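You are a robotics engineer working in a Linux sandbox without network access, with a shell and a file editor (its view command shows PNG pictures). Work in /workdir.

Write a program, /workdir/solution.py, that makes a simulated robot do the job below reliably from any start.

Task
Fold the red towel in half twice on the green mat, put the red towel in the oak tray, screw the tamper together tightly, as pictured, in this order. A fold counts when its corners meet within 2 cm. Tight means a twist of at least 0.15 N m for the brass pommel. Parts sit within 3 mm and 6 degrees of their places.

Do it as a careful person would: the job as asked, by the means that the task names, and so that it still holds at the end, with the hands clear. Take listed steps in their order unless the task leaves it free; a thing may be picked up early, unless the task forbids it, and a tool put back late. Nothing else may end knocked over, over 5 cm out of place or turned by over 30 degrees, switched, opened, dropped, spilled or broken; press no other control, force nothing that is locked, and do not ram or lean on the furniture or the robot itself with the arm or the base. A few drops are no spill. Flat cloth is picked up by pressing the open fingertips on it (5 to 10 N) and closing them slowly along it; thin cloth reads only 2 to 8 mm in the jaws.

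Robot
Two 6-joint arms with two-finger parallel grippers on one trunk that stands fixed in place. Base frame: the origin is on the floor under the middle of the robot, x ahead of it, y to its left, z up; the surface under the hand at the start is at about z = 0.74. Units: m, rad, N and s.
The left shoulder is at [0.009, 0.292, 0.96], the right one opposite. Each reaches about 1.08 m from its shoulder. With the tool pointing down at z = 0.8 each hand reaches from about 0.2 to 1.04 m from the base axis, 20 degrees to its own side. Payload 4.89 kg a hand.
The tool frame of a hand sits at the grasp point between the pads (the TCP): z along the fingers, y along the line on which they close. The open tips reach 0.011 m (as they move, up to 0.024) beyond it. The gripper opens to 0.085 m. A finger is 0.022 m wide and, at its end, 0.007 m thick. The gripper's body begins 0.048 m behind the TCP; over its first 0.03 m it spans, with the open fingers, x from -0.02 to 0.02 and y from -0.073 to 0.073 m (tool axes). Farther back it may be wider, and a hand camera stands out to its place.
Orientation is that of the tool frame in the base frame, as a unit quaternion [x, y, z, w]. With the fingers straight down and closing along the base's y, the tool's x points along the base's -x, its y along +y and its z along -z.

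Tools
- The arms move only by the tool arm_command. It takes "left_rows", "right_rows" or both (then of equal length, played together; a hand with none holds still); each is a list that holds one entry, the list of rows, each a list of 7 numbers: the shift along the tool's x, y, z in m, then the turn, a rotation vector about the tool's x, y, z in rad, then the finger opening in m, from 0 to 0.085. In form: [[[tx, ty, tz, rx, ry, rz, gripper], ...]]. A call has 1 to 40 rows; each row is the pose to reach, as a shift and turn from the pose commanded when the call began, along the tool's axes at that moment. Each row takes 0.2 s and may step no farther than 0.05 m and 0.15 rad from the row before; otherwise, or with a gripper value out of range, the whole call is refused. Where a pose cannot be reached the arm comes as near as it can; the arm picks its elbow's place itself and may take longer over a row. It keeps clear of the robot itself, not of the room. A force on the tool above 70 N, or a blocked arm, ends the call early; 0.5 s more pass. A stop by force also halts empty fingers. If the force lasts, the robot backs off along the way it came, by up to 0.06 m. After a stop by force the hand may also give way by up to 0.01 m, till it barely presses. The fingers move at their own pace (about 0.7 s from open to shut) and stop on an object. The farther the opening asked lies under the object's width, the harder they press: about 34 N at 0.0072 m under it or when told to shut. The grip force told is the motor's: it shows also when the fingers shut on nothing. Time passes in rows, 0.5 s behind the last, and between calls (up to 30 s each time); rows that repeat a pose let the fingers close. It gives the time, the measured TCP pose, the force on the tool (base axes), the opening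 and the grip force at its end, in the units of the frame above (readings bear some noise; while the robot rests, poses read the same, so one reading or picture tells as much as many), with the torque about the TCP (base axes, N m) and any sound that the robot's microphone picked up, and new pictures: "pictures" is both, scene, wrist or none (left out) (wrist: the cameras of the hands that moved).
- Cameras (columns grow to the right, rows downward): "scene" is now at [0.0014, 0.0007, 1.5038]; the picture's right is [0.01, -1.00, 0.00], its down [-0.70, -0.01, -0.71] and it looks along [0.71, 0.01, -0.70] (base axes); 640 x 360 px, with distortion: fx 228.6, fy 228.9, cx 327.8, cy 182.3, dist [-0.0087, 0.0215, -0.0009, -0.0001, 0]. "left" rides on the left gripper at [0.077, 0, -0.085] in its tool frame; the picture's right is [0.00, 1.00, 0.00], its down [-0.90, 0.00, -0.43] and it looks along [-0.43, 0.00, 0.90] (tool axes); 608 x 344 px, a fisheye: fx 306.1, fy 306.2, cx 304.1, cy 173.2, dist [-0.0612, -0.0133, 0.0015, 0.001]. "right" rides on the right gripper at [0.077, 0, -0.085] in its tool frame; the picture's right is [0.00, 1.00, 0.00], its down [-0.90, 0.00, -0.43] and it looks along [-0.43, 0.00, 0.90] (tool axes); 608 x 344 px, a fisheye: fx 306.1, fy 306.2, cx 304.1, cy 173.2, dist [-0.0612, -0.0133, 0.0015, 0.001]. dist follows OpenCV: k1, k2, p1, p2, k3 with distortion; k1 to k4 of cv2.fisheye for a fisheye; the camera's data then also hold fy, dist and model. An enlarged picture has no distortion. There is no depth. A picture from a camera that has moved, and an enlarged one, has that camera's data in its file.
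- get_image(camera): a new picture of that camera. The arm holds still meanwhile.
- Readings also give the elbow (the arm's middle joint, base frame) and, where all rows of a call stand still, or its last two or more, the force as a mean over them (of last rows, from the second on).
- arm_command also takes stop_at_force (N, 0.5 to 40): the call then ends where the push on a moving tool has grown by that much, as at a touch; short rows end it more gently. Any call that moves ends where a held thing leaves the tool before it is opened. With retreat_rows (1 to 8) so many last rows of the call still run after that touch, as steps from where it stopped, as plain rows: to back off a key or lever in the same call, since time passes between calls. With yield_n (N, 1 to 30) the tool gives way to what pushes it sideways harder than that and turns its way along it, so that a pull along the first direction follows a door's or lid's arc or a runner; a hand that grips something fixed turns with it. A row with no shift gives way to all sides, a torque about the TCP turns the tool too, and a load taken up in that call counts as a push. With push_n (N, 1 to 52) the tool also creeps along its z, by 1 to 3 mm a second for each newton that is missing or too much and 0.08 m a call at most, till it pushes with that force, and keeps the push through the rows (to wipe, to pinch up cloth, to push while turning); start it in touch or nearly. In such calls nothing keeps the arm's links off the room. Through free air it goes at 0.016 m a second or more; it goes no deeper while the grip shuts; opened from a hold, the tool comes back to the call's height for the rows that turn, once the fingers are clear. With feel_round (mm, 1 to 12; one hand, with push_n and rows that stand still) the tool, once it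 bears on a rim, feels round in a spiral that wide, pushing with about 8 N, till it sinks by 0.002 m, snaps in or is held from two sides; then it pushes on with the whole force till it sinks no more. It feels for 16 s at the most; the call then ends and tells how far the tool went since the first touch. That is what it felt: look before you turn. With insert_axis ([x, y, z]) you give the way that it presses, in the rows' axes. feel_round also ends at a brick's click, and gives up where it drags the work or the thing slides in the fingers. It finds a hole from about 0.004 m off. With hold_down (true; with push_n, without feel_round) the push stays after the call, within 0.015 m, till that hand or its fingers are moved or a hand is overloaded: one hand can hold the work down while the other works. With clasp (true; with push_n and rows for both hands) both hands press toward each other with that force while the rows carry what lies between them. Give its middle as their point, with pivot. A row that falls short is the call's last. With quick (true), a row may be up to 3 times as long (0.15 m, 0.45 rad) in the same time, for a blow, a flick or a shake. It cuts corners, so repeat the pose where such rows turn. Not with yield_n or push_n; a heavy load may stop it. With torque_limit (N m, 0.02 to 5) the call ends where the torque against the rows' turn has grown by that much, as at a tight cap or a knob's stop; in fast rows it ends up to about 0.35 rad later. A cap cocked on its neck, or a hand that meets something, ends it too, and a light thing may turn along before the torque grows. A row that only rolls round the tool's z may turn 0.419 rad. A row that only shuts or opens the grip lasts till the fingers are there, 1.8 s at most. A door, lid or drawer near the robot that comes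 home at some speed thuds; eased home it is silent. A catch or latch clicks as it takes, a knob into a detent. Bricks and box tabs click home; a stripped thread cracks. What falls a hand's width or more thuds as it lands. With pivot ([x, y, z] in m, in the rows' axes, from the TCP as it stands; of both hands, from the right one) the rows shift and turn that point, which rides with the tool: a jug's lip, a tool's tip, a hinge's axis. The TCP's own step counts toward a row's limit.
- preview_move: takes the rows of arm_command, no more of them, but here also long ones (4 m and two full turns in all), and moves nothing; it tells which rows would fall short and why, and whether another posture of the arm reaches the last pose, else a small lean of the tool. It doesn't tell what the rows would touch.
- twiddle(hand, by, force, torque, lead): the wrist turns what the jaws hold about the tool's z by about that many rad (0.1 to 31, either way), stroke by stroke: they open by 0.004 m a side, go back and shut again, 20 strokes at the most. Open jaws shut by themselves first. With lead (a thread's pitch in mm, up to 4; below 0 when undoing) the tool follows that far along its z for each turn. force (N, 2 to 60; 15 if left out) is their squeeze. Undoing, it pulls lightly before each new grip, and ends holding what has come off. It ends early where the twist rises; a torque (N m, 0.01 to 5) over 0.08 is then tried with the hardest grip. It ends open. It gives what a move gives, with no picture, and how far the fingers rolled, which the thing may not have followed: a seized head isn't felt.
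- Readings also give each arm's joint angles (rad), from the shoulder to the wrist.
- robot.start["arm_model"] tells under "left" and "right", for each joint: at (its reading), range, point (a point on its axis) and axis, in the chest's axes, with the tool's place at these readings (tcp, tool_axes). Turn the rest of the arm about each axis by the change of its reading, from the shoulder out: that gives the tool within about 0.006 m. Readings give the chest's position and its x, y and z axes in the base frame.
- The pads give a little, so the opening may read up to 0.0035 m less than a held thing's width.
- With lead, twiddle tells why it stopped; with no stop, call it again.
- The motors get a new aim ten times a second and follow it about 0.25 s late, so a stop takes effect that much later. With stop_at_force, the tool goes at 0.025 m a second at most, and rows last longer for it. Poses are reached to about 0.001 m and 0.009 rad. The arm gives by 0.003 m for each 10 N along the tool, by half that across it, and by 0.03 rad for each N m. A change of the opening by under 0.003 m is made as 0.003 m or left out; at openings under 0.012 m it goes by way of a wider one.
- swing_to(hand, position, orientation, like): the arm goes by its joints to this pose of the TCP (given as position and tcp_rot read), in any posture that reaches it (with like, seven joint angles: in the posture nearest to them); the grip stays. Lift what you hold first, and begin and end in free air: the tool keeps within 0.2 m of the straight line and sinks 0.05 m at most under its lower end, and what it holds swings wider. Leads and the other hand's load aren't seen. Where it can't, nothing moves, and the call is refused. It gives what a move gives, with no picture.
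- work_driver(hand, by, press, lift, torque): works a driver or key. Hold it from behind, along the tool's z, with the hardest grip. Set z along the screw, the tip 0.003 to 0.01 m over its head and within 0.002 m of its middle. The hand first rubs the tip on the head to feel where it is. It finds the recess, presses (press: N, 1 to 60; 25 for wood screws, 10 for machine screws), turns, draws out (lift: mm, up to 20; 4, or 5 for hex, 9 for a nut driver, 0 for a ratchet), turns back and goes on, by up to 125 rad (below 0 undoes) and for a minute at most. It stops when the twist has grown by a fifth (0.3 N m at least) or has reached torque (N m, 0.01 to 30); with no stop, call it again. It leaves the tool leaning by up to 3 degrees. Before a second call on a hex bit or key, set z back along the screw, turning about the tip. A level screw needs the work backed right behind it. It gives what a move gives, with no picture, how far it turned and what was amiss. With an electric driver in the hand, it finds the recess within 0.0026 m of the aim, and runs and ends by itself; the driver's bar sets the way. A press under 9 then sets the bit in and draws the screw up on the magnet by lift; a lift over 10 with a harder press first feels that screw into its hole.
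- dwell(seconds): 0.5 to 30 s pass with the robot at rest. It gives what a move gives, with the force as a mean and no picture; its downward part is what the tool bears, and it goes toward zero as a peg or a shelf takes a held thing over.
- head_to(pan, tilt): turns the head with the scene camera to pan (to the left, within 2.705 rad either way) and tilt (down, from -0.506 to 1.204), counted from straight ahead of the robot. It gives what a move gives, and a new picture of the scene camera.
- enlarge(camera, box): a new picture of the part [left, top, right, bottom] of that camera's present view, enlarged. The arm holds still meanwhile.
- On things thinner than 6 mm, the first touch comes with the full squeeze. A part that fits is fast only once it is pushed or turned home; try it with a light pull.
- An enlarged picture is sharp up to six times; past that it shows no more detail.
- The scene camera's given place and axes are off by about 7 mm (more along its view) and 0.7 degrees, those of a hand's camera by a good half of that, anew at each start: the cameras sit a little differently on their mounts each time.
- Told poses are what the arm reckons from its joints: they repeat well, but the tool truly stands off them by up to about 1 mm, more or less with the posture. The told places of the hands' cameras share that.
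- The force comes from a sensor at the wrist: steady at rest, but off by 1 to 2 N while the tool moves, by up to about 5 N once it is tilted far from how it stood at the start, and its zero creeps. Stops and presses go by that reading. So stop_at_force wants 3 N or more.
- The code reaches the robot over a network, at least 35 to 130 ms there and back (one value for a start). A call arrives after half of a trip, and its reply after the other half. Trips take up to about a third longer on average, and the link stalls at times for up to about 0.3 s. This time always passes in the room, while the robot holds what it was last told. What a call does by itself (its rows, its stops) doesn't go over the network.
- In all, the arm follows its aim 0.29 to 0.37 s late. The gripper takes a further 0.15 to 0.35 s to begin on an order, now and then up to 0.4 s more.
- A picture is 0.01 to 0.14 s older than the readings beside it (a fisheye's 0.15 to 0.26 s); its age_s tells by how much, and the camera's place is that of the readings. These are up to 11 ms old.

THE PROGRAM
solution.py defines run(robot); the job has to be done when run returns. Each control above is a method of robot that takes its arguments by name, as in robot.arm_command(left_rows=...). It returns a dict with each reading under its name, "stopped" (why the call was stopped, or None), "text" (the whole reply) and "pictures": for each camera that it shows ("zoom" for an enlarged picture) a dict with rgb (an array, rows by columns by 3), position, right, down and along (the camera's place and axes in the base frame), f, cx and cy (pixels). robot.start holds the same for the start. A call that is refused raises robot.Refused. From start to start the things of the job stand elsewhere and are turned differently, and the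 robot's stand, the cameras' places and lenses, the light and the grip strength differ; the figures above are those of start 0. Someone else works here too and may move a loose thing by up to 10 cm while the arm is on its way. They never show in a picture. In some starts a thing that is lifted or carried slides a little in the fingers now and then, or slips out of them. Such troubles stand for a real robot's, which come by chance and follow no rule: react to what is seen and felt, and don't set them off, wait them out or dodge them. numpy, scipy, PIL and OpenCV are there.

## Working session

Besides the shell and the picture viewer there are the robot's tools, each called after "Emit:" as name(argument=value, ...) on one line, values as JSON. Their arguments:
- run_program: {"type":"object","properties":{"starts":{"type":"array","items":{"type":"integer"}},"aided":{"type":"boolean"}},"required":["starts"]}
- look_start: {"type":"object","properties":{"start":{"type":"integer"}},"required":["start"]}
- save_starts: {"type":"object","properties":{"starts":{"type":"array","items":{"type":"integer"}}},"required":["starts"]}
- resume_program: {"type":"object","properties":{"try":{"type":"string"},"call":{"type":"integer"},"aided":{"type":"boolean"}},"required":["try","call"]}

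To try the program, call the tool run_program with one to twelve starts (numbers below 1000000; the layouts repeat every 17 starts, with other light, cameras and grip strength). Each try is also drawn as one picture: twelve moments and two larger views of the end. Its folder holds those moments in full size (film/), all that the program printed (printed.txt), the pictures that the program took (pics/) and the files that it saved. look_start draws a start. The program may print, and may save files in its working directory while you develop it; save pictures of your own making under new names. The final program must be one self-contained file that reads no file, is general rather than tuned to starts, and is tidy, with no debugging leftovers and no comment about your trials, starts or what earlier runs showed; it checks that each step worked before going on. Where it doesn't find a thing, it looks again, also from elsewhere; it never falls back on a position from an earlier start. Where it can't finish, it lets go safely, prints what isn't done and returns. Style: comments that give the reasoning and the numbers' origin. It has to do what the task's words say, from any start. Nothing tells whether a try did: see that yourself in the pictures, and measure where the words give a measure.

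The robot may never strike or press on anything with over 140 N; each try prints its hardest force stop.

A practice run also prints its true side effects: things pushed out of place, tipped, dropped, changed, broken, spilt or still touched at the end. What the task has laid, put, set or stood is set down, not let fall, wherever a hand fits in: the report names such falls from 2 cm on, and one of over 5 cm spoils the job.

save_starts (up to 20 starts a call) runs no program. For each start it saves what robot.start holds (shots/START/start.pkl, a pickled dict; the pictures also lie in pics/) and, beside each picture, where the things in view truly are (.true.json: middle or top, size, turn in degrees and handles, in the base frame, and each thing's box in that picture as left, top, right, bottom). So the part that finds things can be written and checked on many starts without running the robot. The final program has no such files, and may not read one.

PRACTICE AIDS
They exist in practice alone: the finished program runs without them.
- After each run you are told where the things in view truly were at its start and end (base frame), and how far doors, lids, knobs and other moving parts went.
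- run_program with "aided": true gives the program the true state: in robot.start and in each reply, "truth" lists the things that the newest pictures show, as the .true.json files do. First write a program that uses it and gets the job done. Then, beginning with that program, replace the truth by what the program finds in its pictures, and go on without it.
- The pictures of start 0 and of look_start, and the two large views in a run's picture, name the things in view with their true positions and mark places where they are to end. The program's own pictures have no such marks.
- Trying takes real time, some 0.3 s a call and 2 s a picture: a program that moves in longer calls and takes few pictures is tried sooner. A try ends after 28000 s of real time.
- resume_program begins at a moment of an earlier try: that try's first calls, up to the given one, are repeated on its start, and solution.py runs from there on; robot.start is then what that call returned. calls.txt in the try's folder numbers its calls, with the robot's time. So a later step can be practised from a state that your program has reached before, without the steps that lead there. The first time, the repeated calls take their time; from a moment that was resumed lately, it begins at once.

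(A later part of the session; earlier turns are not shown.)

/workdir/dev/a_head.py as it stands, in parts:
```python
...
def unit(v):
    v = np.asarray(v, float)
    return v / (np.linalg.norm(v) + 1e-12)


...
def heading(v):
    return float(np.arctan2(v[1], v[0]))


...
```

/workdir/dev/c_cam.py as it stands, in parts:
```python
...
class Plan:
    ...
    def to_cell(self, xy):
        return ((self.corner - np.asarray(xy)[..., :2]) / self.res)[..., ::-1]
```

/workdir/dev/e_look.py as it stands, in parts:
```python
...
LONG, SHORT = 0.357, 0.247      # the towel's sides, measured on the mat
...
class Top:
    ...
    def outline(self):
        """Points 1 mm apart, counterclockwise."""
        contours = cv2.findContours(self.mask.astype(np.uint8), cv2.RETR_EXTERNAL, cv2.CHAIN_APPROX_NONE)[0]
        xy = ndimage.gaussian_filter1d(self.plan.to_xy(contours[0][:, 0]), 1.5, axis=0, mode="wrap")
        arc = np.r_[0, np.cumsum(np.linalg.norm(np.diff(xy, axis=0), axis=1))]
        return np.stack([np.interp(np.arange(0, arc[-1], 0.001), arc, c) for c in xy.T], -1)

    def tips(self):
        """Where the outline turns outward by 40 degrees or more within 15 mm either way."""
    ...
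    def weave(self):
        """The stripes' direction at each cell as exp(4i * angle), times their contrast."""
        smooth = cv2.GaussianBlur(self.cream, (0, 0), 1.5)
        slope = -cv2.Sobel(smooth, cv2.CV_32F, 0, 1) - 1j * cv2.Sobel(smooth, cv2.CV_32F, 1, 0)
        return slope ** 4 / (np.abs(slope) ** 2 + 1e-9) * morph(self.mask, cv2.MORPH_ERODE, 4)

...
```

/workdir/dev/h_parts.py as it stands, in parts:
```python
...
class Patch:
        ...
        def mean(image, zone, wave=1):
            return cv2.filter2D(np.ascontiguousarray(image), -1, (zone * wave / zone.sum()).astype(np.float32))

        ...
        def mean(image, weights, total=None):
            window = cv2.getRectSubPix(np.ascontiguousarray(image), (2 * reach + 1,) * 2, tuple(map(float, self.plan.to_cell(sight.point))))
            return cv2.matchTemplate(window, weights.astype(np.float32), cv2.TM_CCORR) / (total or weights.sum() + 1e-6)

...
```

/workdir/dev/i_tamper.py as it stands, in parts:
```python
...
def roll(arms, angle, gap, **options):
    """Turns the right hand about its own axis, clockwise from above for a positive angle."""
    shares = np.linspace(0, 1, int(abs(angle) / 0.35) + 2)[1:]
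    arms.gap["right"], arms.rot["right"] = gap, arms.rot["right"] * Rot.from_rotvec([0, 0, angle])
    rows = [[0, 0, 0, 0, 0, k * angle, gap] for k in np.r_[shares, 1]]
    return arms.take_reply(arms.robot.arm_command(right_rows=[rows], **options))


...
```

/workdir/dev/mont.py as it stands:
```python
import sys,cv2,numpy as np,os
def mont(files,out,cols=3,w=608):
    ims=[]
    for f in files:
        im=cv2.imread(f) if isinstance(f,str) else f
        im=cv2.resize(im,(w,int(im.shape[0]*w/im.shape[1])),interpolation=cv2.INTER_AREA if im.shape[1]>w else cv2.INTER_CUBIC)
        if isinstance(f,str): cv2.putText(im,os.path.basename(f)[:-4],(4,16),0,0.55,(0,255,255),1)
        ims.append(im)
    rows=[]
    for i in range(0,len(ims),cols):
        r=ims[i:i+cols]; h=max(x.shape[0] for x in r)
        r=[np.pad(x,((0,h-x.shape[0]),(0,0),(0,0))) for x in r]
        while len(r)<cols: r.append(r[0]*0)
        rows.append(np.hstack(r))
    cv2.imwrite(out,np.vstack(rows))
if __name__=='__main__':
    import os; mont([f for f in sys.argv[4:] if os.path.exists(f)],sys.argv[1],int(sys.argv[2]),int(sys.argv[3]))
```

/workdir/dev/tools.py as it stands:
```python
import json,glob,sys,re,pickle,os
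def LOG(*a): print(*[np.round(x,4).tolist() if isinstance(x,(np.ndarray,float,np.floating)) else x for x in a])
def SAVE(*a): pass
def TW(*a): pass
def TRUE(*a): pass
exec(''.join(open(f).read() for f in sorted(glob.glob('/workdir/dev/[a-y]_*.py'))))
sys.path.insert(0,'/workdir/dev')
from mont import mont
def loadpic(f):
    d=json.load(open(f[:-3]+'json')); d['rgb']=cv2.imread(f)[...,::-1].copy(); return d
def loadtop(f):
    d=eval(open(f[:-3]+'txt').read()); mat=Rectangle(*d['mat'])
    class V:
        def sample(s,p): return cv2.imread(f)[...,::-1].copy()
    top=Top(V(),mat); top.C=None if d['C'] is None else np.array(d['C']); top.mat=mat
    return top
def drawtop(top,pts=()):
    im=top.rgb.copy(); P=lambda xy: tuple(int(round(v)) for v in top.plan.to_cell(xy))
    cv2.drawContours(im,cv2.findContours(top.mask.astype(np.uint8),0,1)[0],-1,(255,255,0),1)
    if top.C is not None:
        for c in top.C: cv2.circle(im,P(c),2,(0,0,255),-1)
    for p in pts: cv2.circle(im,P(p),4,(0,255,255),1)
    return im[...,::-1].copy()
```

View /workdir/m.png

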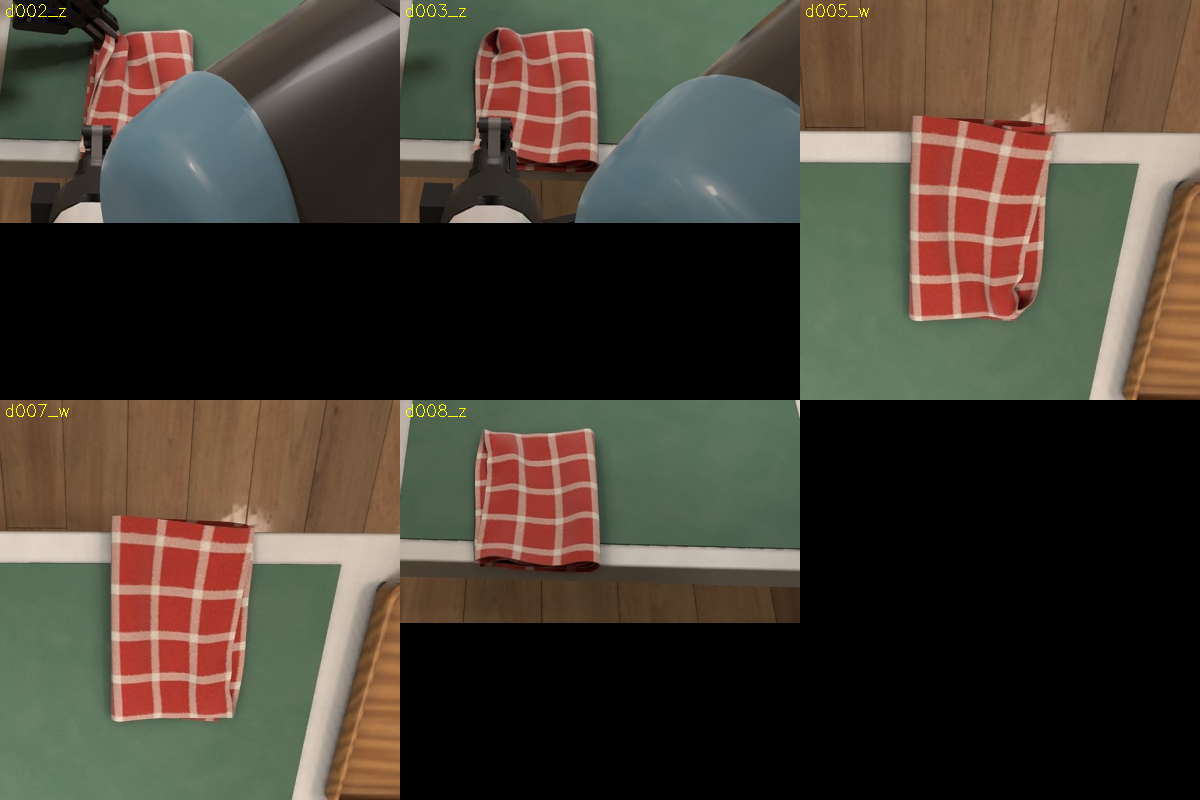

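```bash
cd /workdir; cat > dev/ctest.py <<'EOF'
exec(open('/workdir/dev/tools.py').read())
fs=sorted(glob.glob('runs/007_start*/k*.png'))
ims=[]
for f in fs:
    t=loadtop(f)
    if t.area>0.9*LONG*SHORT: continue
    im=drawtop(t,[p.xy for p in t.tips()])
    ims.append(im[60:420,120:600])
print(len(ims))
W=6
ims=ims[:30]
while len(ims)%W: ims.append(ims[0]*0)
M=np.vstack([np.hstack(ims[i:i+W]) for i in range(0,len(ims),W)])
cv2.imwrite('m.png',cv2.resize(M,None,fx=0.6,fy=0.6,interpolation=cv2.INTER_AREA))
EOF
python3 dev/ctest.py
```

```text
Traceback (most recent call last):
  File "/workdir/dev/ctest.py", line 5, in <module>
    t=loadtop(f)
  File "<string>", line 15, in loadtop
  File "<string>", line 442, in __init__
ValueError: operands could not be broadcast together with shapes (420,711) (460,711) 
```

View /workdir/m.png

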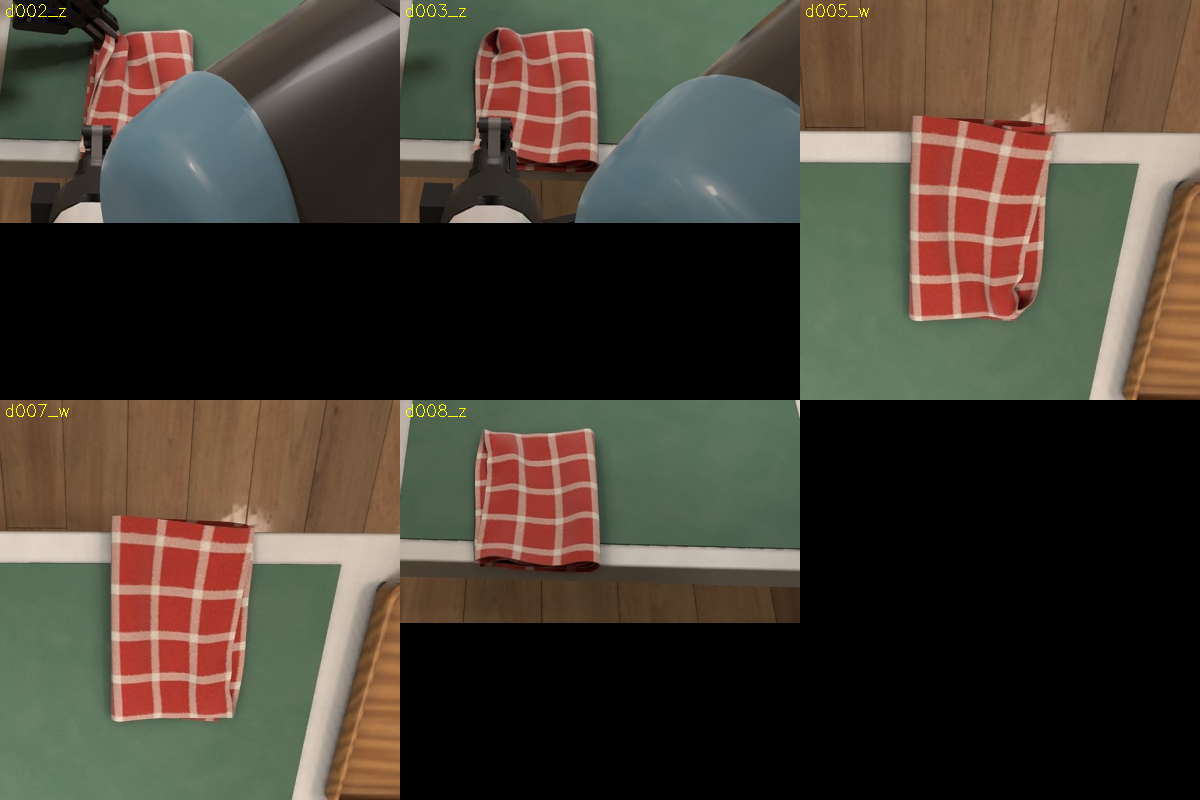

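```bash
cd /workdir; python3 - <<'EOF'
s=open('dev/tools.py').read()
s=s.replace("def sample(s,p): return cv2.imread(f)[...,::-1].copy()","""def sample(s,p):
            im=cv2.imread(f)[...,::-1]; d=p.shape[0]-im.shape[0]; e=p.shape[1]-im.shape[1]
            return cv2.copyMakeBorder(im,d//2,d-d//2,e//2,e-e//2,cv2.BORDER_REPLICATE)""")
open('dev/tools.py','w').write(s)
EOF
python3 dev/ctest.py
```

```text
41
```

View /workdir/m.png

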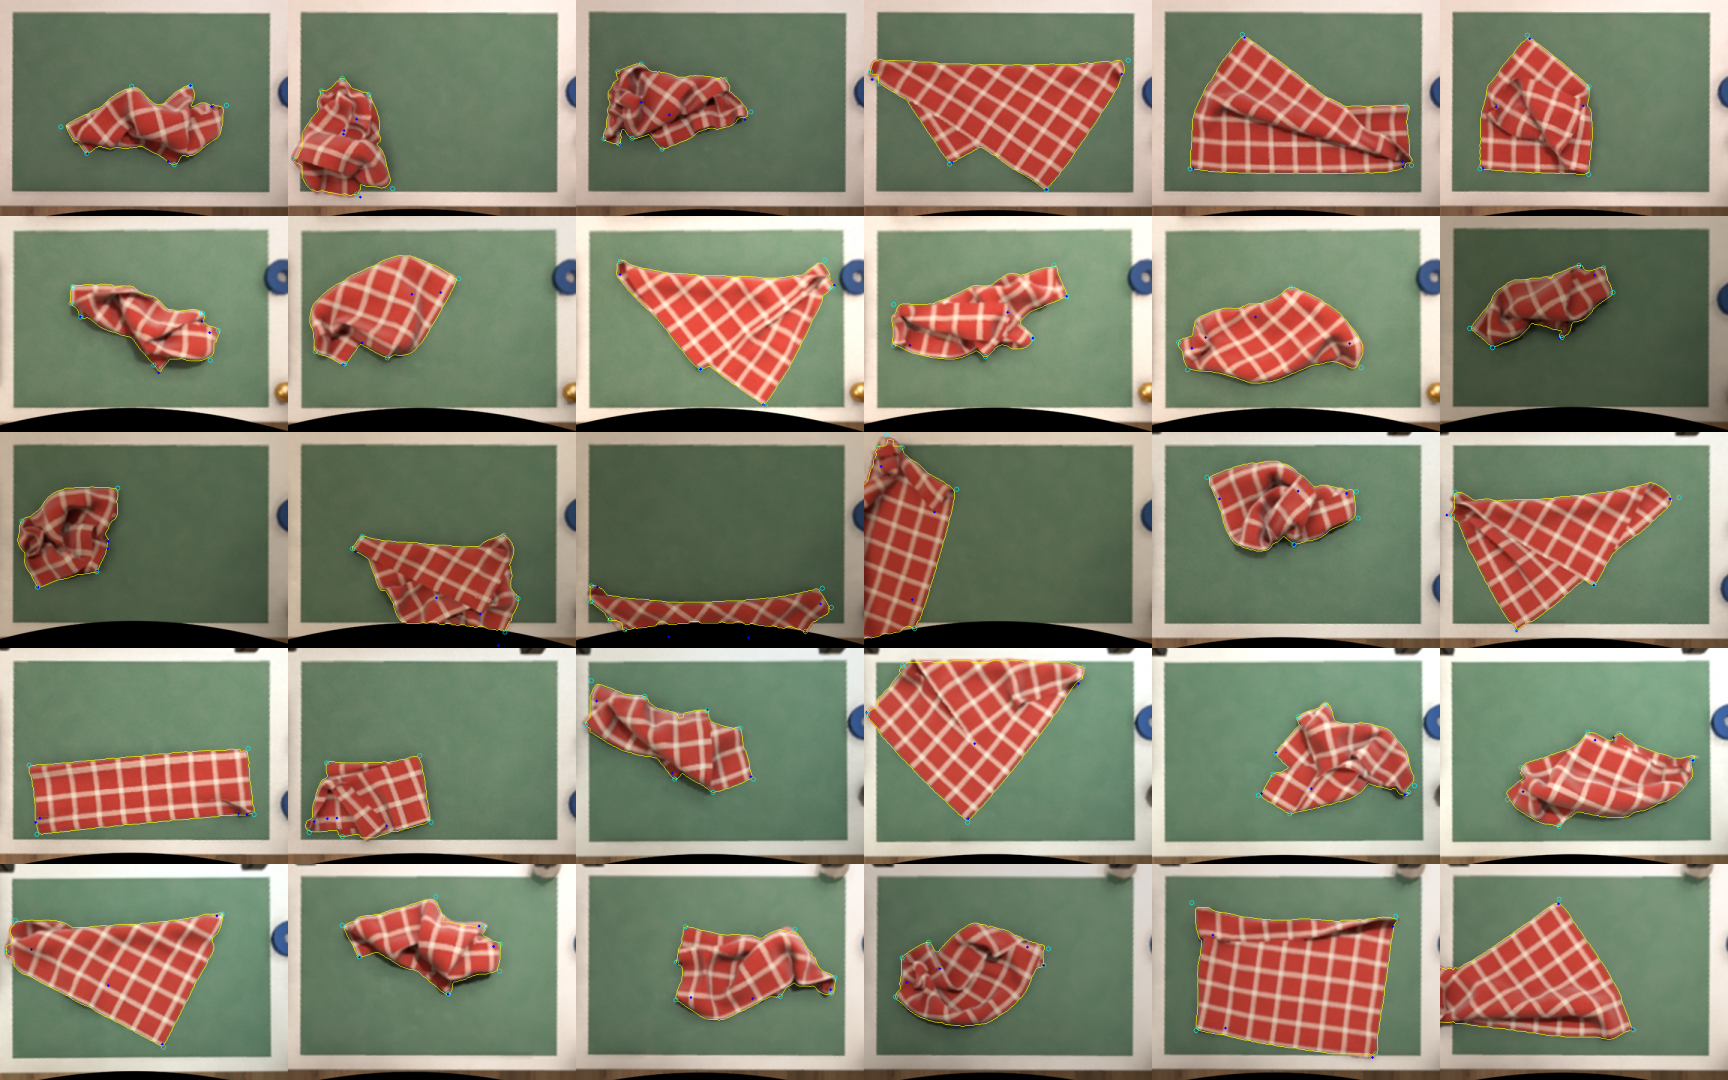

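```bash
cd /workdir; grep -hE "span|one hand|taut|pair" runs/007_start[0-7]/log.txt | cut -c1-170 | head -90; python3 dev/mont.py m.png 8 220 $(ls runs/007_start*/d*_sheet.jpg | head -24)
```

```text
pair [0.711, 0.047] [0.823, -0.126] 1.0 1.0 hem 0.17399999499320984 score 3.359 cost -0.764 [np.float64(-1.74), np.float64(1.19)]
[33s/95] taut [[0.748, 0.212, 0.847], [0.764, 0.165, 0.764], [0.747, 0.212, 0.858], [0.667, 0.218, 1.03]] 0.14 | [0.737, 0.193, 1.102] 0.4 [0.735, -0.257, 1.102] 0.0  
one hand left
pair [0.814, 0.136] [0.642, 0.077] 0.0 1.0 hem -0.1809999942779541 score 2.24 cost 0.413 [np.float64(-0.84), np.float64(-0.96)]
[68s/224] taut [[0.677, 0.201, 0.82], [0.769, 0.139, 0.958], [0.752, 0.224, 1.056], [0.776, 0.201, 0.869]] 0.13 | [0.736, 0.192, 1.102] 2.3 [0.738, -0.255, 1.101] 0.0  
one hand left
pair [0.727, 0.12] [0.775, -0.095] 1.0 1.0 hem 0.06499999761581421 score 3.336 cost -0.922 [np.float64(-0.94), np.float64(2.74)]
[106s/382] taut [[0.733, -0.234, 1.094], [0.726, 0.037, 0.965], [0.722, 0.185, 1.103], [0.738, -0.094, 0.926]] 0.14 | [0.735, 0.177, 1.102] 2.3 [0.734, -0.24, 1.102] 1.6 
span 0.418 length 0.174
pair [0.847, 0.181] [0.651, -0.111] 0.0 1.0 hem 0.5659999847412109 score 5.199 cost -0.806 [np.float64(-2.75), np.float64(1.68)]
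[137s/481] taut [[0.725, -0.226, 0.886], [0.723, 0.112, 0.877], [0.736, 0.134, 1.117], [0.732, -0.21, 1.101]] 0.1 | [0.736, 0.144, 1.102] 2.0 [0.733, -0.208, 1.103] 1.6 S
span 0.352 length 0.228
pair [0.847, 0.104] [0.756, -0.028] 1.0 1.0 hem 0.13300000131130219 score 3.039 cost -0.815 [np.float64(-2.22), np.float64(1.59)]
[34s/112] taut [[0.814, 0.216, 0.866], [0.8, 0.171, 0.794], [0.753, 0.27, 0.893], [0.803, 0.296, 1.027]] 0.14 | [0.785, 0.24, 1.103] 2.1 [0.785, -0.21, 1.103] 0.0  
one hand left
pair [0.768, 0.145] [0.909, -0.042] 1.0 0.0 hem -0.024000000208616257 score 2.368 cost 0.007 [np.float64(-1.37), np.float64(0.25)]
[69s/254] taut [[0.727, 0.024, 0.979], [0.795, -0.174, 1.08], [0.787, -0.071, 0.914], [0.784, 0.191, 1.102]] 0.27 | [0.785, 0.19, 1.102] 2.1 [0.785, -0.16, 1.103] 2.3 STO
span 0.35 length 0.174
pair [0.94, 0.165] [0.702, -0.074] 0.0 1.0 hem 0.38199999928474426 score 4.301 cost -0.529 [np.float64(-1.11), np.float64(1.67)]
[96s/363] taut [[0.69, 0.202, 0.92], [0.855, 0.115, 0.743], [0.7, 0.282, 0.779], [0.786, 0.244, 1.115]] 0.14 | [0.786, 0.239, 1.102] 1.6 [0.785, -0.211, 1.101] 0.0  
one hand left
pair [0.803, 0.189] [0.883, -0.1] 0.0 1.0 hem 0.1589999943971634 score 3.044 cost -0.755 [np.float64(-2.59), np.float64(2.78)]
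[132s/506] taut [[0.868, 0.257, 0.973], [0.791, 0.236, 0.759], [0.837, 0.194, 0.841], [0.783, 0.252, 1.121]] 0.14 | [0.786, 0.239, 1.102] 2.9 [0.786, -0.211, 1.102] 0.0  
one hand left
pair [0.804, 0.193] [0.762, -0.099] 0.0 0.0 hem -0.19599999487400055 score 1.818 cost -0.793 [np.float64(-0.35), np.float64(1.94)]
[165s/643] taut [[0.777, 0.095, 0.966], [0.772, -0.153, 1.083], [0.813, -0.063, 0.936], [0.799, 0.163, 1.086]] 0.17 | [0.786, 0.173, 1.102] 2.1 [0.785, -0.141, 1.103] 2.3
span 0.315 length 0.135
pair [0.797, 0.153] [0.932, 0.009] 1.0 1.0 hem 0.10199999809265137 score 3.268 cost 0.038 [np.float64(-1.74), np.float64(1.42)]
[38s/119] taut [[0.812, 0.247, 0.857], [0.853, 0.205, 0.809], [0.764, 0.249, 0.899], [0.818, 0.299, 1.036]] 0.14 | [0.79, 0.243, 1.103] 3.2 [0.784, -0.207, 1.102] 0.0  
one hand left
pair [0.757, 0.176] [0.918, 0.046] 1.0 0.0 hem 0.03200000151991844 score 2.395 cost 0.395 [np.float64(-1.91), np.float64(0.68)]
[72s/271] taut [[0.722, -0.067, 1.024], [0.778, -0.156, 0.928], [0.809, -0.004, 0.828], [0.788, 0.147, 1.107]] 0.21 | [0.788, 0.147, 1.102] 1.2 [0.784, -0.111, 1.102] 2.4
span 0.258 length 0.099
pair [0.819, 0.133] [0.683, -0.121] 1.0 0.0 hem 0.460999995470047 score 3.753 cost -0.788 [np.float64(-2.88), np.float64(2.07)]
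[106s/416] taut [[0.836, 0.072, 0.939], [0.772, -0.182, 1.1], [0.768, -0.048, 0.949], [0.787, 0.231, 1.112]] 0.27 | [0.787, 0.235, 1.103] 1.2 [0.785, -0.2, 1.101] 2.7 STO
span 0.435 length 0.027
pair [0.758, 0.215] [0.682, -0.142] 1.0 0.0 hem 0.032999999821186066 score 3.117 cost -0.945 [np.float64(-0.97), np.float64(1.88)]
[136s/522] taut [[0.818, 0.184, 0.875], [0.779, 0.172, 0.743], [0.824, 0.311, 0.772], [0.784, 0.211, 1.107]] 0.15 | [0.784, 0.218, 1.101] 1.2 [0.785, -0.182, 1.102] 0.4 S
span 0.401 length 0.369
pair [0.67, 0.275] [0.989, 0.178] 0.0 0.0 hem 0.39800000190734863 score 3.387 cost 1.786 [np.float64(0.91), np.float64(0.6)]
[164s/601] taut [[0.881, 0.123, 0.745], [0.65, 0.182, 0.71], [0.735, 0.16, 0.743], [0.957, 0.212, 0.772]] 0.51 | [0.939, 0.227, 0.877] 0.0 [0.718, -0.019, 0.866] 0.0  
one hand left
pair [0.839, 0.044] [0.818, -0.195] 0.0 1.0 hem 0.014000000432133675 score 2.404 cost -0.846 [np.float64(-0.42), np.float64(0.81)]
[30s/123] taut [[0.693, 0.014, 0.901], [0.685, -0.26, 1.102], [0.62, -0.112, 0.989], [0.701, 0.123, 1.085]] 0.26 | [0.686, 0.101, 1.102] 2.4 [0.685, -0.268, 1.103] 1.5 ST
span 0.369 length 0.168
pair [0.588, 0.01] [0.802, -0.246] 1.0 1.0 hem 0.2680000066757202 score 4.698 cost -0.529 [np.float64(-1.66), np.float64(2.91)]
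[56s/226] taut [[0.689, 0.083, 1.101], [0.685, -0.247, 1.101], [0.681, -0.268, 0.886], [0.685, 0.072, 0.871]] 0.08 | [0.69, 0.083, 1.102] 1.5 [0.686, -0.25, 1.102] 1.5 ST
span 0.333 length 0.231
pair [0.837, 0.175] [0.749, -0.102] 0.0 1.0 hem 0.008999999612569809 score 2.831 cost -0.44 [np.float64(-2.88), np.float64(2.75)]
[35s/112] taut [[0.719, 0.011, 0.881], [0.735, -0.18, 1.107], [0.704, 0.002, 1.007], [0.716, 0.18, 1.044]] 0.19 | [0.734, 0.114, 1.102] 3.2 [0.735, -0.181, 1.102] 1.5 STO
span 0.294 length 0.24
pair [0.677, 0.018] [0.932, -0.174] 1.0 0.0 hem 0.3799999952316284 score 4.116 cost -0.029 [np.float64(-1.49), np.float64(0.58)]
[62s/230] taut [[0.675, -0.3, 0.809], [0.739, -0.271, 1.118], [0.699, -0.288, 0.894], [0.79, -0.184, 0.743]] 0.15 | [0.732, 0.191, 1.102] 0.0 [0.735, -0.259, 1.103] 2.4  
one hand right
pair [0.719, 0.009] [0.719, -0.232] 1.0 1.0 hem -0.07699999958276749 score 3.481 cost -0.82 [np.float64(-2.9), np.float64(2.07)]
[96s/360] taut [[0.776, -0.168, 0.826], [0.739, -0.257, 1.124], [0.722, -0.203, 0.893], [0.737, -0.25, 0.743]] 0.14 | [0.733, 0.192, 1.101] 0.0 [0.738, -0.258, 1.102] 2.8
one hand right
pair [0.724, 0.08] [0.785, -0.231] 0.0 1.0 hem -0.15000000596046448 score 3.028 cost -0.785 [np.float64(-0.19), np.float64(0.7)]
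[124s/470] taut [[0.758, 0.04, 0.988], [0.734, -0.208, 1.107], [0.726, -0.057, 0.925], [0.731, 0.149, 1.074]] 0.22 | [0.733, 0.14, 1.101] 2.8 [0.734, -0.21, 1.102] 1.3 ST
span 0.35 length 0.189
pair [0.82, 0.181] [0.662, -0.079] 0.0 1.0 hem 0.5270000100135803 score 4.637 cost -0.611 [np.float64(-2.83), np.float64(1.81)]
[157s/593] taut [[0.748, 0.235, 0.923], [0.786, 0.18, 0.763], [0.679, 0.188, 0.854], [0.713, 0.219, 1.077]] 0.15 | [0.733, 0.193, 1.102] 2.8 [0.733, -0.26, 1.102] 0.0  
one hand left
pair [0.76, 0.122] [0.81, -0.084] 1.0 1.0 hem 0.22499999403953552 score 3.34 cost -0.887 [np.float64(-1.96), np.float64(0.77)]
[32s/97] taut [[0.693, -0.1, 0.743], [0.675, -0.229, 0.877], [0.685, -0.211, 1.101], [0.654, -0.242, 0.808]] 0.12 | [0.686, 0.244, 1.103] 0.0 [0.685, -0.207, 1.102] 1.9  
one hand right
pair [0.752, 0.073] [0.699, -0.185] 1.0 1.0 hem -0.026000000536441803 score 3.642 cost -0.863 [np.float64(-2.86), np.float64(2.18)]
[64s/226] taut [[0.732, 0.281, 0.992], [0.676, 0.18, 0.743], [0.675, 0.177, 0.759], [0.664, 0.239, 1.016]] 0.14 | [0.686, 0.243, 1.102] 1.9 [0.684, -0.207, 1.102] 0.0  
one hand left
pair [0.693, 0.188] [0.746, -0.058] 0.0 1.0 hem -0.1940000057220459 score 2.603 cost -0.685 [np.float64(0.14), np.float64(2.64)]
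[94s/347] taut [[0.69, 0.139, 1.067], [0.644, -0.125, 1.092], [0.679, -0.115, 0.875], [0.688, 0.109, 0.924]] 0.12 | [0.686, 0.143, 1.102] 2.4 [0.684, -0.107, 1.101] 1.6 S
span 0.25 length 0.204
pair [0.64, 0.166] [0.599, -0.134] 0.0 1.0 hem 0.5600000023841858 score 4.652 cost -0.913 [np.float64(-2.53), np.float64(2.36)]
[124s/471] taut [[0.726, 0.171, 0.893], [0.692, -0.092, 0.864], [0.685, -0.124, 1.107], [0.689, 0.147, 1.066]] 0.13 | [0.686, 0.165, 1.102] 2.9 [0.685, -0.129, 1.102] 1.6
span 0.294 length 0.228
pair [0.912, 0.205] [0.888, -0.05] 0.0 1.0 hem 0.2939999997615814 score 2.676 cost -0.879 [np.float64(-2.63), np.float64(0.49)]
[38s/130] taut [[0.803, 0.265, 0.879], [0.793, 0.191, 0.774], [0.747, 0.28, 0.883], [0.786, 0.295, 1.067]] 0.13 | [0.785, 0.244, 1.102] 2.0 [0.784, -0.207, 1.102] 0.0  
one hand left
pair [0.76, 0.172] [0.903, -0.016] 1.0 0.0 hem -0.21699999272823334 score 2.545 cost -0.11 [np.float64(-1.19), np.float64(0.41)]
[70s/270] taut [[0.76, -0.288, 0.855], [0.784, -0.24, 1.098], [0.833, -0.203, 0.887], [0.785, -0.234, 0.751]] 0.17 | [0.785, 0.243, 1.102] 0.0 [0.784, -0.207, 1.102] 2.4 
one hand right
pair [0.81, 0.037] [0.804, -0.176] 1.0 0.0 hem 0.13600000739097595 score 2.347 cost -0.858 [np.float64(-0.91), np.float64(2.75)]
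[107s/434] taut [[0.725, -0.179, 0.745], [0.791, -0.229, 1.015], [0.796, -0.258, 0.795], [0.806, 0.024, 0.748]] 0.26 | [0.796, 0.183, 0.997] 0.0 [0.797, -0.236, 0.995] 3.
span 0.419 length 0.324
pair [0.707, -0.166] [0.989, -0.196] 1.0 0.0 hem 0.4410000145435333 score 3.625 cost 1.008 [np.float64(-0.81), np.float64(0.69)]
[135s/543] taut [[0.71, -0.135, 0.83], [0.771, -0.163, 1.094], [0.772, -0.22, 0.901], [0.774, 0.019, 0.745]] 0.15 | [0.786, 0.19, 1.103] 0.0 [0.785, -0.154, 1.101] 2.4 ST
span 0.344 length 0.369
pair [0.789, 0.048] [0.796, -0.179] 0.0 1.0 hem 0.4659999907016754 score 2.497 cost -0.71 [np.float64(-0.09), np.float64(2.58)]
[172s/685] taut [[0.776, -0.149, 0.743], [0.944, -0.162, 0.744], [0.971, -0.219, 0.743], [0.762, 0.052, 0.75]] 0.45 | [0.788, 0.171, 0.903] 0.0 [0.797, -0.278, 0.901] 0.0
one hand left
```

View /workdir/m.png

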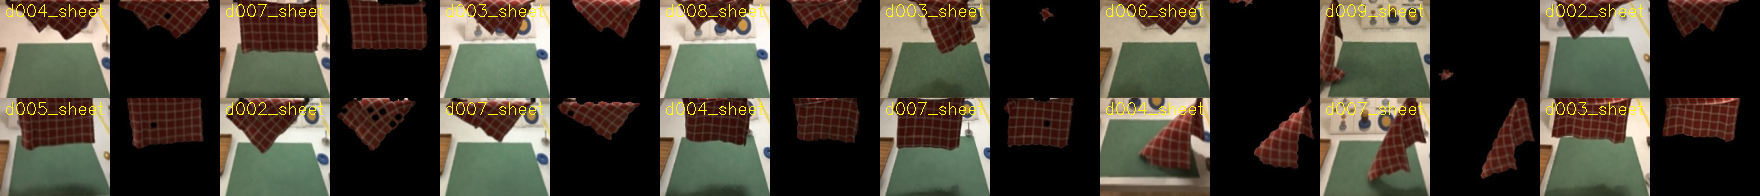

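```bash
cd /workdir; grep -ilE "slip|lost" runs/04*/log.txt runs/04*/printed.txt; grep -iE "slip|lost" runs/04[5-9]*/log.txt | cut -c1-200 | head -20; cat dev/t_lib.txt; sed -n 1,140p dev/i_tamper.py
```

```text
runs/044_start109/log.txt
runs/046_start114/log.txt
runs/047_start106/log.txt
runs/047_start109/log.txt
runs/049_start114/log.txt
runs/046_start114/printed.txt
runs/047_start106/printed.txt
runs/047_start109/printed.txt
runs/048_start114/printed.txt
runs/049_start114/printed.txt
runs/046_start114/log.txt:MISHAP the tamping disc slipped out of the fingers
runs/046_start114/log.txt:MISHAP the walnut grip slipped out of the fingers
runs/047_start106/log.txt:MISHAP the tamping disc slipped out of the fingers
runs/047_start109/log.txt:MISHAP the blue collar slipped out of the fingers
runs/049_start114/log.txt:MISHAP the walnut grip slipped out of the fingers
runs/049_start114/log.txt:MISHAP the walnut grip slipped out of the fingers
TN={DISC:'tamping disc',COLLAR:'blue levelling collar',GRIP:'walnut tamper grip',POMMEL:'brass pommel'}
def ST(arms,tag,*parts):
    if not arms.reply.get('pictures'): arms.go('right',pictures='wrist')
    r=arms.reply; TRUE(r,'x'); P=np.array(r['right_position']); seen={t['name'] for t in r.get('truth',[])}
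    LOG(f"[{r['clock']:.0f}s/{_time.time()-_T0:.0f}]",tag,np.round(P*1000).astype(int).tolist(),'w',round(arms.width('right')*1000,1),'Fz',round(arms.force('right')[2],1),'Tz',r['right_torque'][2],
        *[x for p in parts for t in [_TRUTH.get(TN[p])] if t for x in (p.name[-6:]+('' if TN[p] in seen else '(old)'),np.round((np.array(t['centre'])-P)*1000).astype(int).tolist(),int(t['yaw']),'tilt',t['tilt'])],'STOP '+str(r['stopped'])[:120] if r['stopped'] and 'as much as was asked' not in r['stopped'] else '')
def dump(cell):
    arms=cell.arms; t=TRUE(arms.reply,'red towel'); p=np.array(t['centre']); tr=cell.mat.point(0,0.335)
    arms.arrive({'left':arms.pose('left',at(p,0.9),np.pi/2*-1,0.085),'right':arms.pose('right',at(cell.mat.point(-0.1,-0.3),1.0),0,0.085)},pictures='wrist')
    p=np.array(TRUE(arms.reply,'red towel')['centre'])
    arms.go('left',*arms.pose('left',at(p,0.9),-np.pi/2,0.085)); arms.go('left',*arms.pose('left',at(p,0.77),-np.pi/2,0.085)); arms.go('left',gap=0,settle=4)
    arms.follow({'left':arms.pose('left',at(p,1.0),-np.pi/2,0)},{'left':arms.pose('left',at(tr,1.0),0,0)},{'left':arms.pose('left',at(tr,0.82),0,0)})
    arms.go('left',gap=0.06,settle=3); arms.go('left',*arms.pose('left',at(tr-[0.05,0],1.0),0,0.085),settle=1,pictures='wrist')
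    LOG('towel',TRUE(arms.reply,'red towel')['centre'])
_K=[0]
def RECORD(cell,views,tag):
    TRUE(cell.arms.reply,'x'); _K[0]+=1
    with open(f'v{_K[0]:03d}_{tag}.txt','w') as f: f.write(repr(dict(mat=[cell.mat.centre.tolist(),cell.mat.half.tolist(),float(cell.mat.yaw)],truth={p.name:_TRUTH.get(n) for p,n in TN.items()},leaflet=_TRUTH.get('leaflet'),
        views=[dict(position=v.origin.tolist(),right=v.axes[0].tolist(),down=v.axes[1].tolist(),along=v.axes[2].tolist(),f=float(v.focal[0]),fy=float(v.focal[1]),cx=float(v.centre[0]),cy=float(v.centre[1]),dist=v.dist.tolist(),model='fisheye') for v in views])))
    for i,v in enumerate(views): cv2.imwrite(f'v{_K[0]:03d}_{tag}_{i}.png',v.rgb[...,::-1])
def SEEN(cell,views,tag,sights):
    if not sights: return
    p=sights[0].part; RECORD(cell,views,p.name[-4:].strip()+'_'+tag); t=_TRUTH.get(TN[p])
    LOG('  ',tag,p.name[-6:],*[('U' if s.upright else 'L' if s.lying else 'I')+f"{s.score:.2f} e{np.linalg.norm(s.point[:2]-t['centre'][:2])*1000 if t else -1:.0f}" for s in sights[:3]],'tilt',t and t['tilt'])


# ---------------------------------------------------------------------------- handling the parts

def grip_pose(sight, yaw=0.0, nod=0.0, lift=0.0, gap=None):
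    """Puts the part between the pads, 5 mm from their ends, with the fingers at least 2 mm above its floor.
    A nodding finger reaches lowest with one edge, so that side of the pads takes an upright part; one that
    is to be turned over is taken with the other side, which will be the low one afterwards."""
    rot, reach = down(yaw, nod), finger_reach(sight.part.width)
    side = np.clip(0.03 * nod, -0.007, 0.007) if sight.upright else -0.007 * nod
    position = sight.point - rot.apply([side, 0, reach - 0.005])
    lowest = position[2] + rot.apply([[-0.011, 0, reach], [0.011, 0, reach]])[:, 2].min()
    return position + (max(0, sight.floor + 0.002 - lowest) + lift) * UP, rot, gap


def opening(part):
    """Leaves 9 mm a side, three times the cameras' error."""
    return np.clip(part.width + 0.018, 0.036, 0.085)


def shut_on(arms, parts, hand="right"):
    """Shuts the jaws and tells whether they hold one of these parts. The pads give by up to 3.5 mm;
    a part on its head is met where it is narrower still."""
    arms.go(hand, gap=0, settle=4)
    return any(-0.006 < arms.width(hand) - part.width < 0.002 for part in parts)


def lower(arms, pose, tries=3):
    """Goes gently toward the pose until something is touched, and tells how far short of it that was.
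    The force reading is noisy in motion, so a touch counts once it repeats."""
    height = np.inf
    for _ in range(tries):
        stopped = arms.go("right", *pose, step=0.004, stop_at_force=4)["stopped"]
        before, height = height, arms.measured("right")[0][2]
        if not stopped or before - height < 0.003:
            break
    return height - pose[0][2]


def withdraw(arms, gap):
    """Lets go, and rises till the fingertips would pass over the stud."""
    arms.go("right", gap=gap, settle=2)
    arms.go("right", at(arms.pos["right"], max(MAT + 0.125, arms.pos["right"][2])))


def haul(arms, part, *poses):
    """Carries a part through these poses, and checks that it is still in the fingers."""
    for _ in range(2):
        reply = arms.follow(*[{"right": pose} for pose in poses], step=0.03, settle=1)
        if reply["stopped"]:
            arms.go("right", settle=2)
        if arms.width("right") < 0.6 * part.width:
            raise Mishap(f"the {part.name} slipped out of the fingers")
        if not reply["stopped"]:
            break


def roll(arms, angle, gap, **options):
    """Turns the right hand about its own axis, clockwise from above for a positive angle."""
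    shares = np.linspace(0, 1, int(abs(angle) / 0.35) + 2)[1:]
    arms.gap["right"], arms.rot["right"] = gap, arms.rot["right"] * Rot.from_rotvec([0, 0, angle])
    rows = [[0, 0, 0, 0, 0, k * angle, gap] for k in np.r_[shares, 1]]
    return arms.take_reply(arms.robot.arm_command(right_rows=[rows], **options))


def face(arms, yaw):
    """Turns the hand to this yaw by way of yaw 0, the middle of the wrist's range."""
    now = heading(-arms.rot["right"].apply([1, 0, 0]))
    if abs(wrap(yaw) - now) > 2.6:
        arms.go("right", rot=Rot.from_rotvec(-now * UP) * arms.rot["right"])


# ---------------------------------------------------------------------------- assembling the tamper

PARTS = (DISC, COLLAR, GRIP, POMMEL)            # from the bottom up, as the card pictures them
LEVELS = np.array([0.015, 0.025, 0.061, 0.080])    # the stack's shoulder with one to four of them
LEAD = 0.00125      # the stud is an M8
TIGHT = 0.25        # N m: the 0.15 asked for, with room for the torque reading's noise of 0.03


class Tamper:
    """Builds the tamper on the emptied mat with the right hand. After any mishap it finds the stack
    anew and feels how far it has got, so nothing rests on what an attempt was meant to do."""

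    def __init__(self, cell):
        self.cell, self.arms, self.model = cell, cell.arms, cell.arms.model["right"]
        self.axis = None        # where the stud stands
        self.count = 0          # parts in the stack
        self.last = {}          # where each part that has been handled was last known to be
        self.views = []         # the latest overview
        self.found = None       # the latest thing found
        self.doubted = []       # finds that led to a mishap

    def build(self):
        sure = False
        while len(self.doubted) < 14:
            try:
                if not sure:
                    self.stand_stack()
                sure, self.count = True, self.feel_stack()
                if self.count == len(PARTS):
                    return self.screw_down()
                self.put_on(PARTS[self.count])
            except Mishap as mishap:
                print(f"{mishap}; trying again")
                LOG('MISHAP', mishap)
                withdraw(self.arms, min(self.arms.width("right") + 0.02, 0.085))
                self.doubted.append(self.found)
                sure = False
        raise Trouble("too many attempts went wrong")

    # -- finding

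    def overview(self, shift):
        """Four pictures that show the mat and the table to its right, nearly all of it twice."""
        cell, arms, self.views = self.cell, self.arms, []
        arms.go("right", at(arms.pos["right"], max(arms.pos["right"][2], MAT + 0.16)), gap=0.085)
        face(arms, 0)
        for along, across, height in ((-0.08, -0.06, 0.28), (0.1, -0.16, 0.3), (0.05, -0.34, 0.3), (-0.11, -0.3, 0.26)):
            pose = arms.pose("right", at(cell.mat.point(along, across) + shift, TABLE + height), 0, 0.085)
            self.views.append(cell.view("right", arms.go("right", *pose, settle=1, pictures="wrist")["pictures"]["right"]))
        cell.white = np.add(mat_tint(self.views[0].rgb), [0.25, 0.17])      # the mat's own tint, taken off

    def stance(self, sight):
        """The yaw and nod for a grip: jaws across a lying part and clear of the stack, and as upright as
        the reach allows. The yaw changes with each mishap, in case a finger met a neighbour."""
        ahead = heading(sight.point[:2] - self.model.points[0][:2])
        wish = ahead + (0, 0.8, -0.8, 1.5)[len(self.doubted) % 4]
        yaws = heading(sight.axis) + np.array([0, np.pi]) if sight.lying else ahead + np.arange(-1.6, 1.61, 0.2)
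        to_stack = self.axis - sight.point[:2] if self.axis is not None else np.ones(2)
        crowded = 0.03 < np.linalg.norm(to_stack) < 0.11
        choices = [(abs(wrap(yaw - wish)) + 4 * abs(nod) + 8 * crowded * abs(np.sin(yaw - heading(to_stack))), yaw, nod)
                   for yaw in yaws for nod in np.arange(-0.6, 0.61, 0.05)]
        for _, yaw, nod in sorted(choices):
            if all(self.model.reaches(*grip_pose(sight, yaw, nod, lift)[:2]) for lift in (0, 0.1)):
                return yaw, nod
        return None

    def look_closely(self, sight, stance):
        """Brings the open hand over the part and fits it again there; None if it is not there any more."""
```

```bash
cd /workdir; cat > dev/ctest.py <<'EOF'
exec(open('/workdir/dev/tools.py').read())
fs=sorted(glob.glob('runs/007_start*/k*.png'))
R=[];ims=[]
for f in fs:
    t=loadtop(f); W=t.weave(); xy=t.outline()
    for p in t.tips():
        k=np.linalg.norm(xy-p.xy,axis=1).argmin(); o=np.roll(xy,-k,0)
        d=np.linalg.norm(t.C[:,:2]-p.xy,axis=1).min()
        row=[d]
        for L in (22,40):
            ways=[unit(o[L]-o[5]),unit(o[-L]-o[-5])]
            ang=np.arccos(ways[0]@ways[1])
            w=W[np.linalg.norm(t.plan.xy-p.xy,axis=-1)<L/1000+0.01]
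            al=[(w*np.exp(-4j*heading(x))).real.sum()/(np.abs(w).sum()+1e-9) for x in ways]
            row+=[np.degrees(ang),min(al),max(al)]
        R.append(row)
        c=t.plan.to_cell(p.xy).astype(int); im=cv2.copyMakeBorder(drawtop(t),60,60,60,60,0)[c[1]+10:c[1]+110,c[0]+10:c[0]+110]; ims.append(im)
R=np.array(R); y=R[:,0]<0.014
print(len(R),y.mean(),(R[:,0]<0.03).mean())
def auc(s): return np.mean(s[y][:,None]>s[~y][None,:])
for n,s in dict(a22=-abs(R[:,1]-85),min22=R[:,2],max22=R[:,3],a40=-abs(R[:,4]-85),min40=R[:,5],max40=R[:,6],mean22=R[:,2]+R[:,3],all=R[:,[2,3,5,6]].sum(1),
   comb=R[:,[2,3,5,6]].mean(1)-abs(R[:,1]-85)/100, comb2=R[:,[2,3]].mean(1)-abs(R[:,1]-85)/60).items(): print(n,round(auc(s),3))
s=R[:,[2,3,5,6]].mean(1)-abs(R[:,1]-85)/100; o=np.argsort(-s)
for a in range(0,len(o),20): print(np.round(s[o[a]],2),y[o[a:a+20]].mean(),(R[o[a:a+20],0]<0.03).mean())
out=[]
for i in o[:96]:
    im=ims[i].copy(); cv2.putText(im,f'{s[i]:.2f}',(2,12),0,0.4,(0,255,255) if y[i] else (255,255,255),1); out.append(im if im.shape[:2]==(100,100) else np.zeros((100,100,3),np.uint8))
cv2.imwrite('m.png',np.vstack([np.hstack(out[i:i+16]) for i in range(0,96,16)]))
EOF
python3 dev/ctest.py
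```

```text
245 0.34285714285714286 0.5142857142857142
a22 0.645
min22 0.669
max22 0.612
a40 0.549
min40 0.596
max40 0.632
mean22 0.66
all 0.661
comb 0.686
comb2 0.681
0.63 0.65 0.65
0.36 0.55 0.65
0.26 0.5 0.6
0.17 0.45 0.6
0.08 0.25 0.65
-0.01 0.35 0.55
-0.08 0.3 0.7
-0.16 0.4 0.55
-0.28 0.15 0.35
-0.37 0.25 0.35
-0.43 0.15 0.2
-0.48 0.2 0.35
-0.7 0.0 0.4
```

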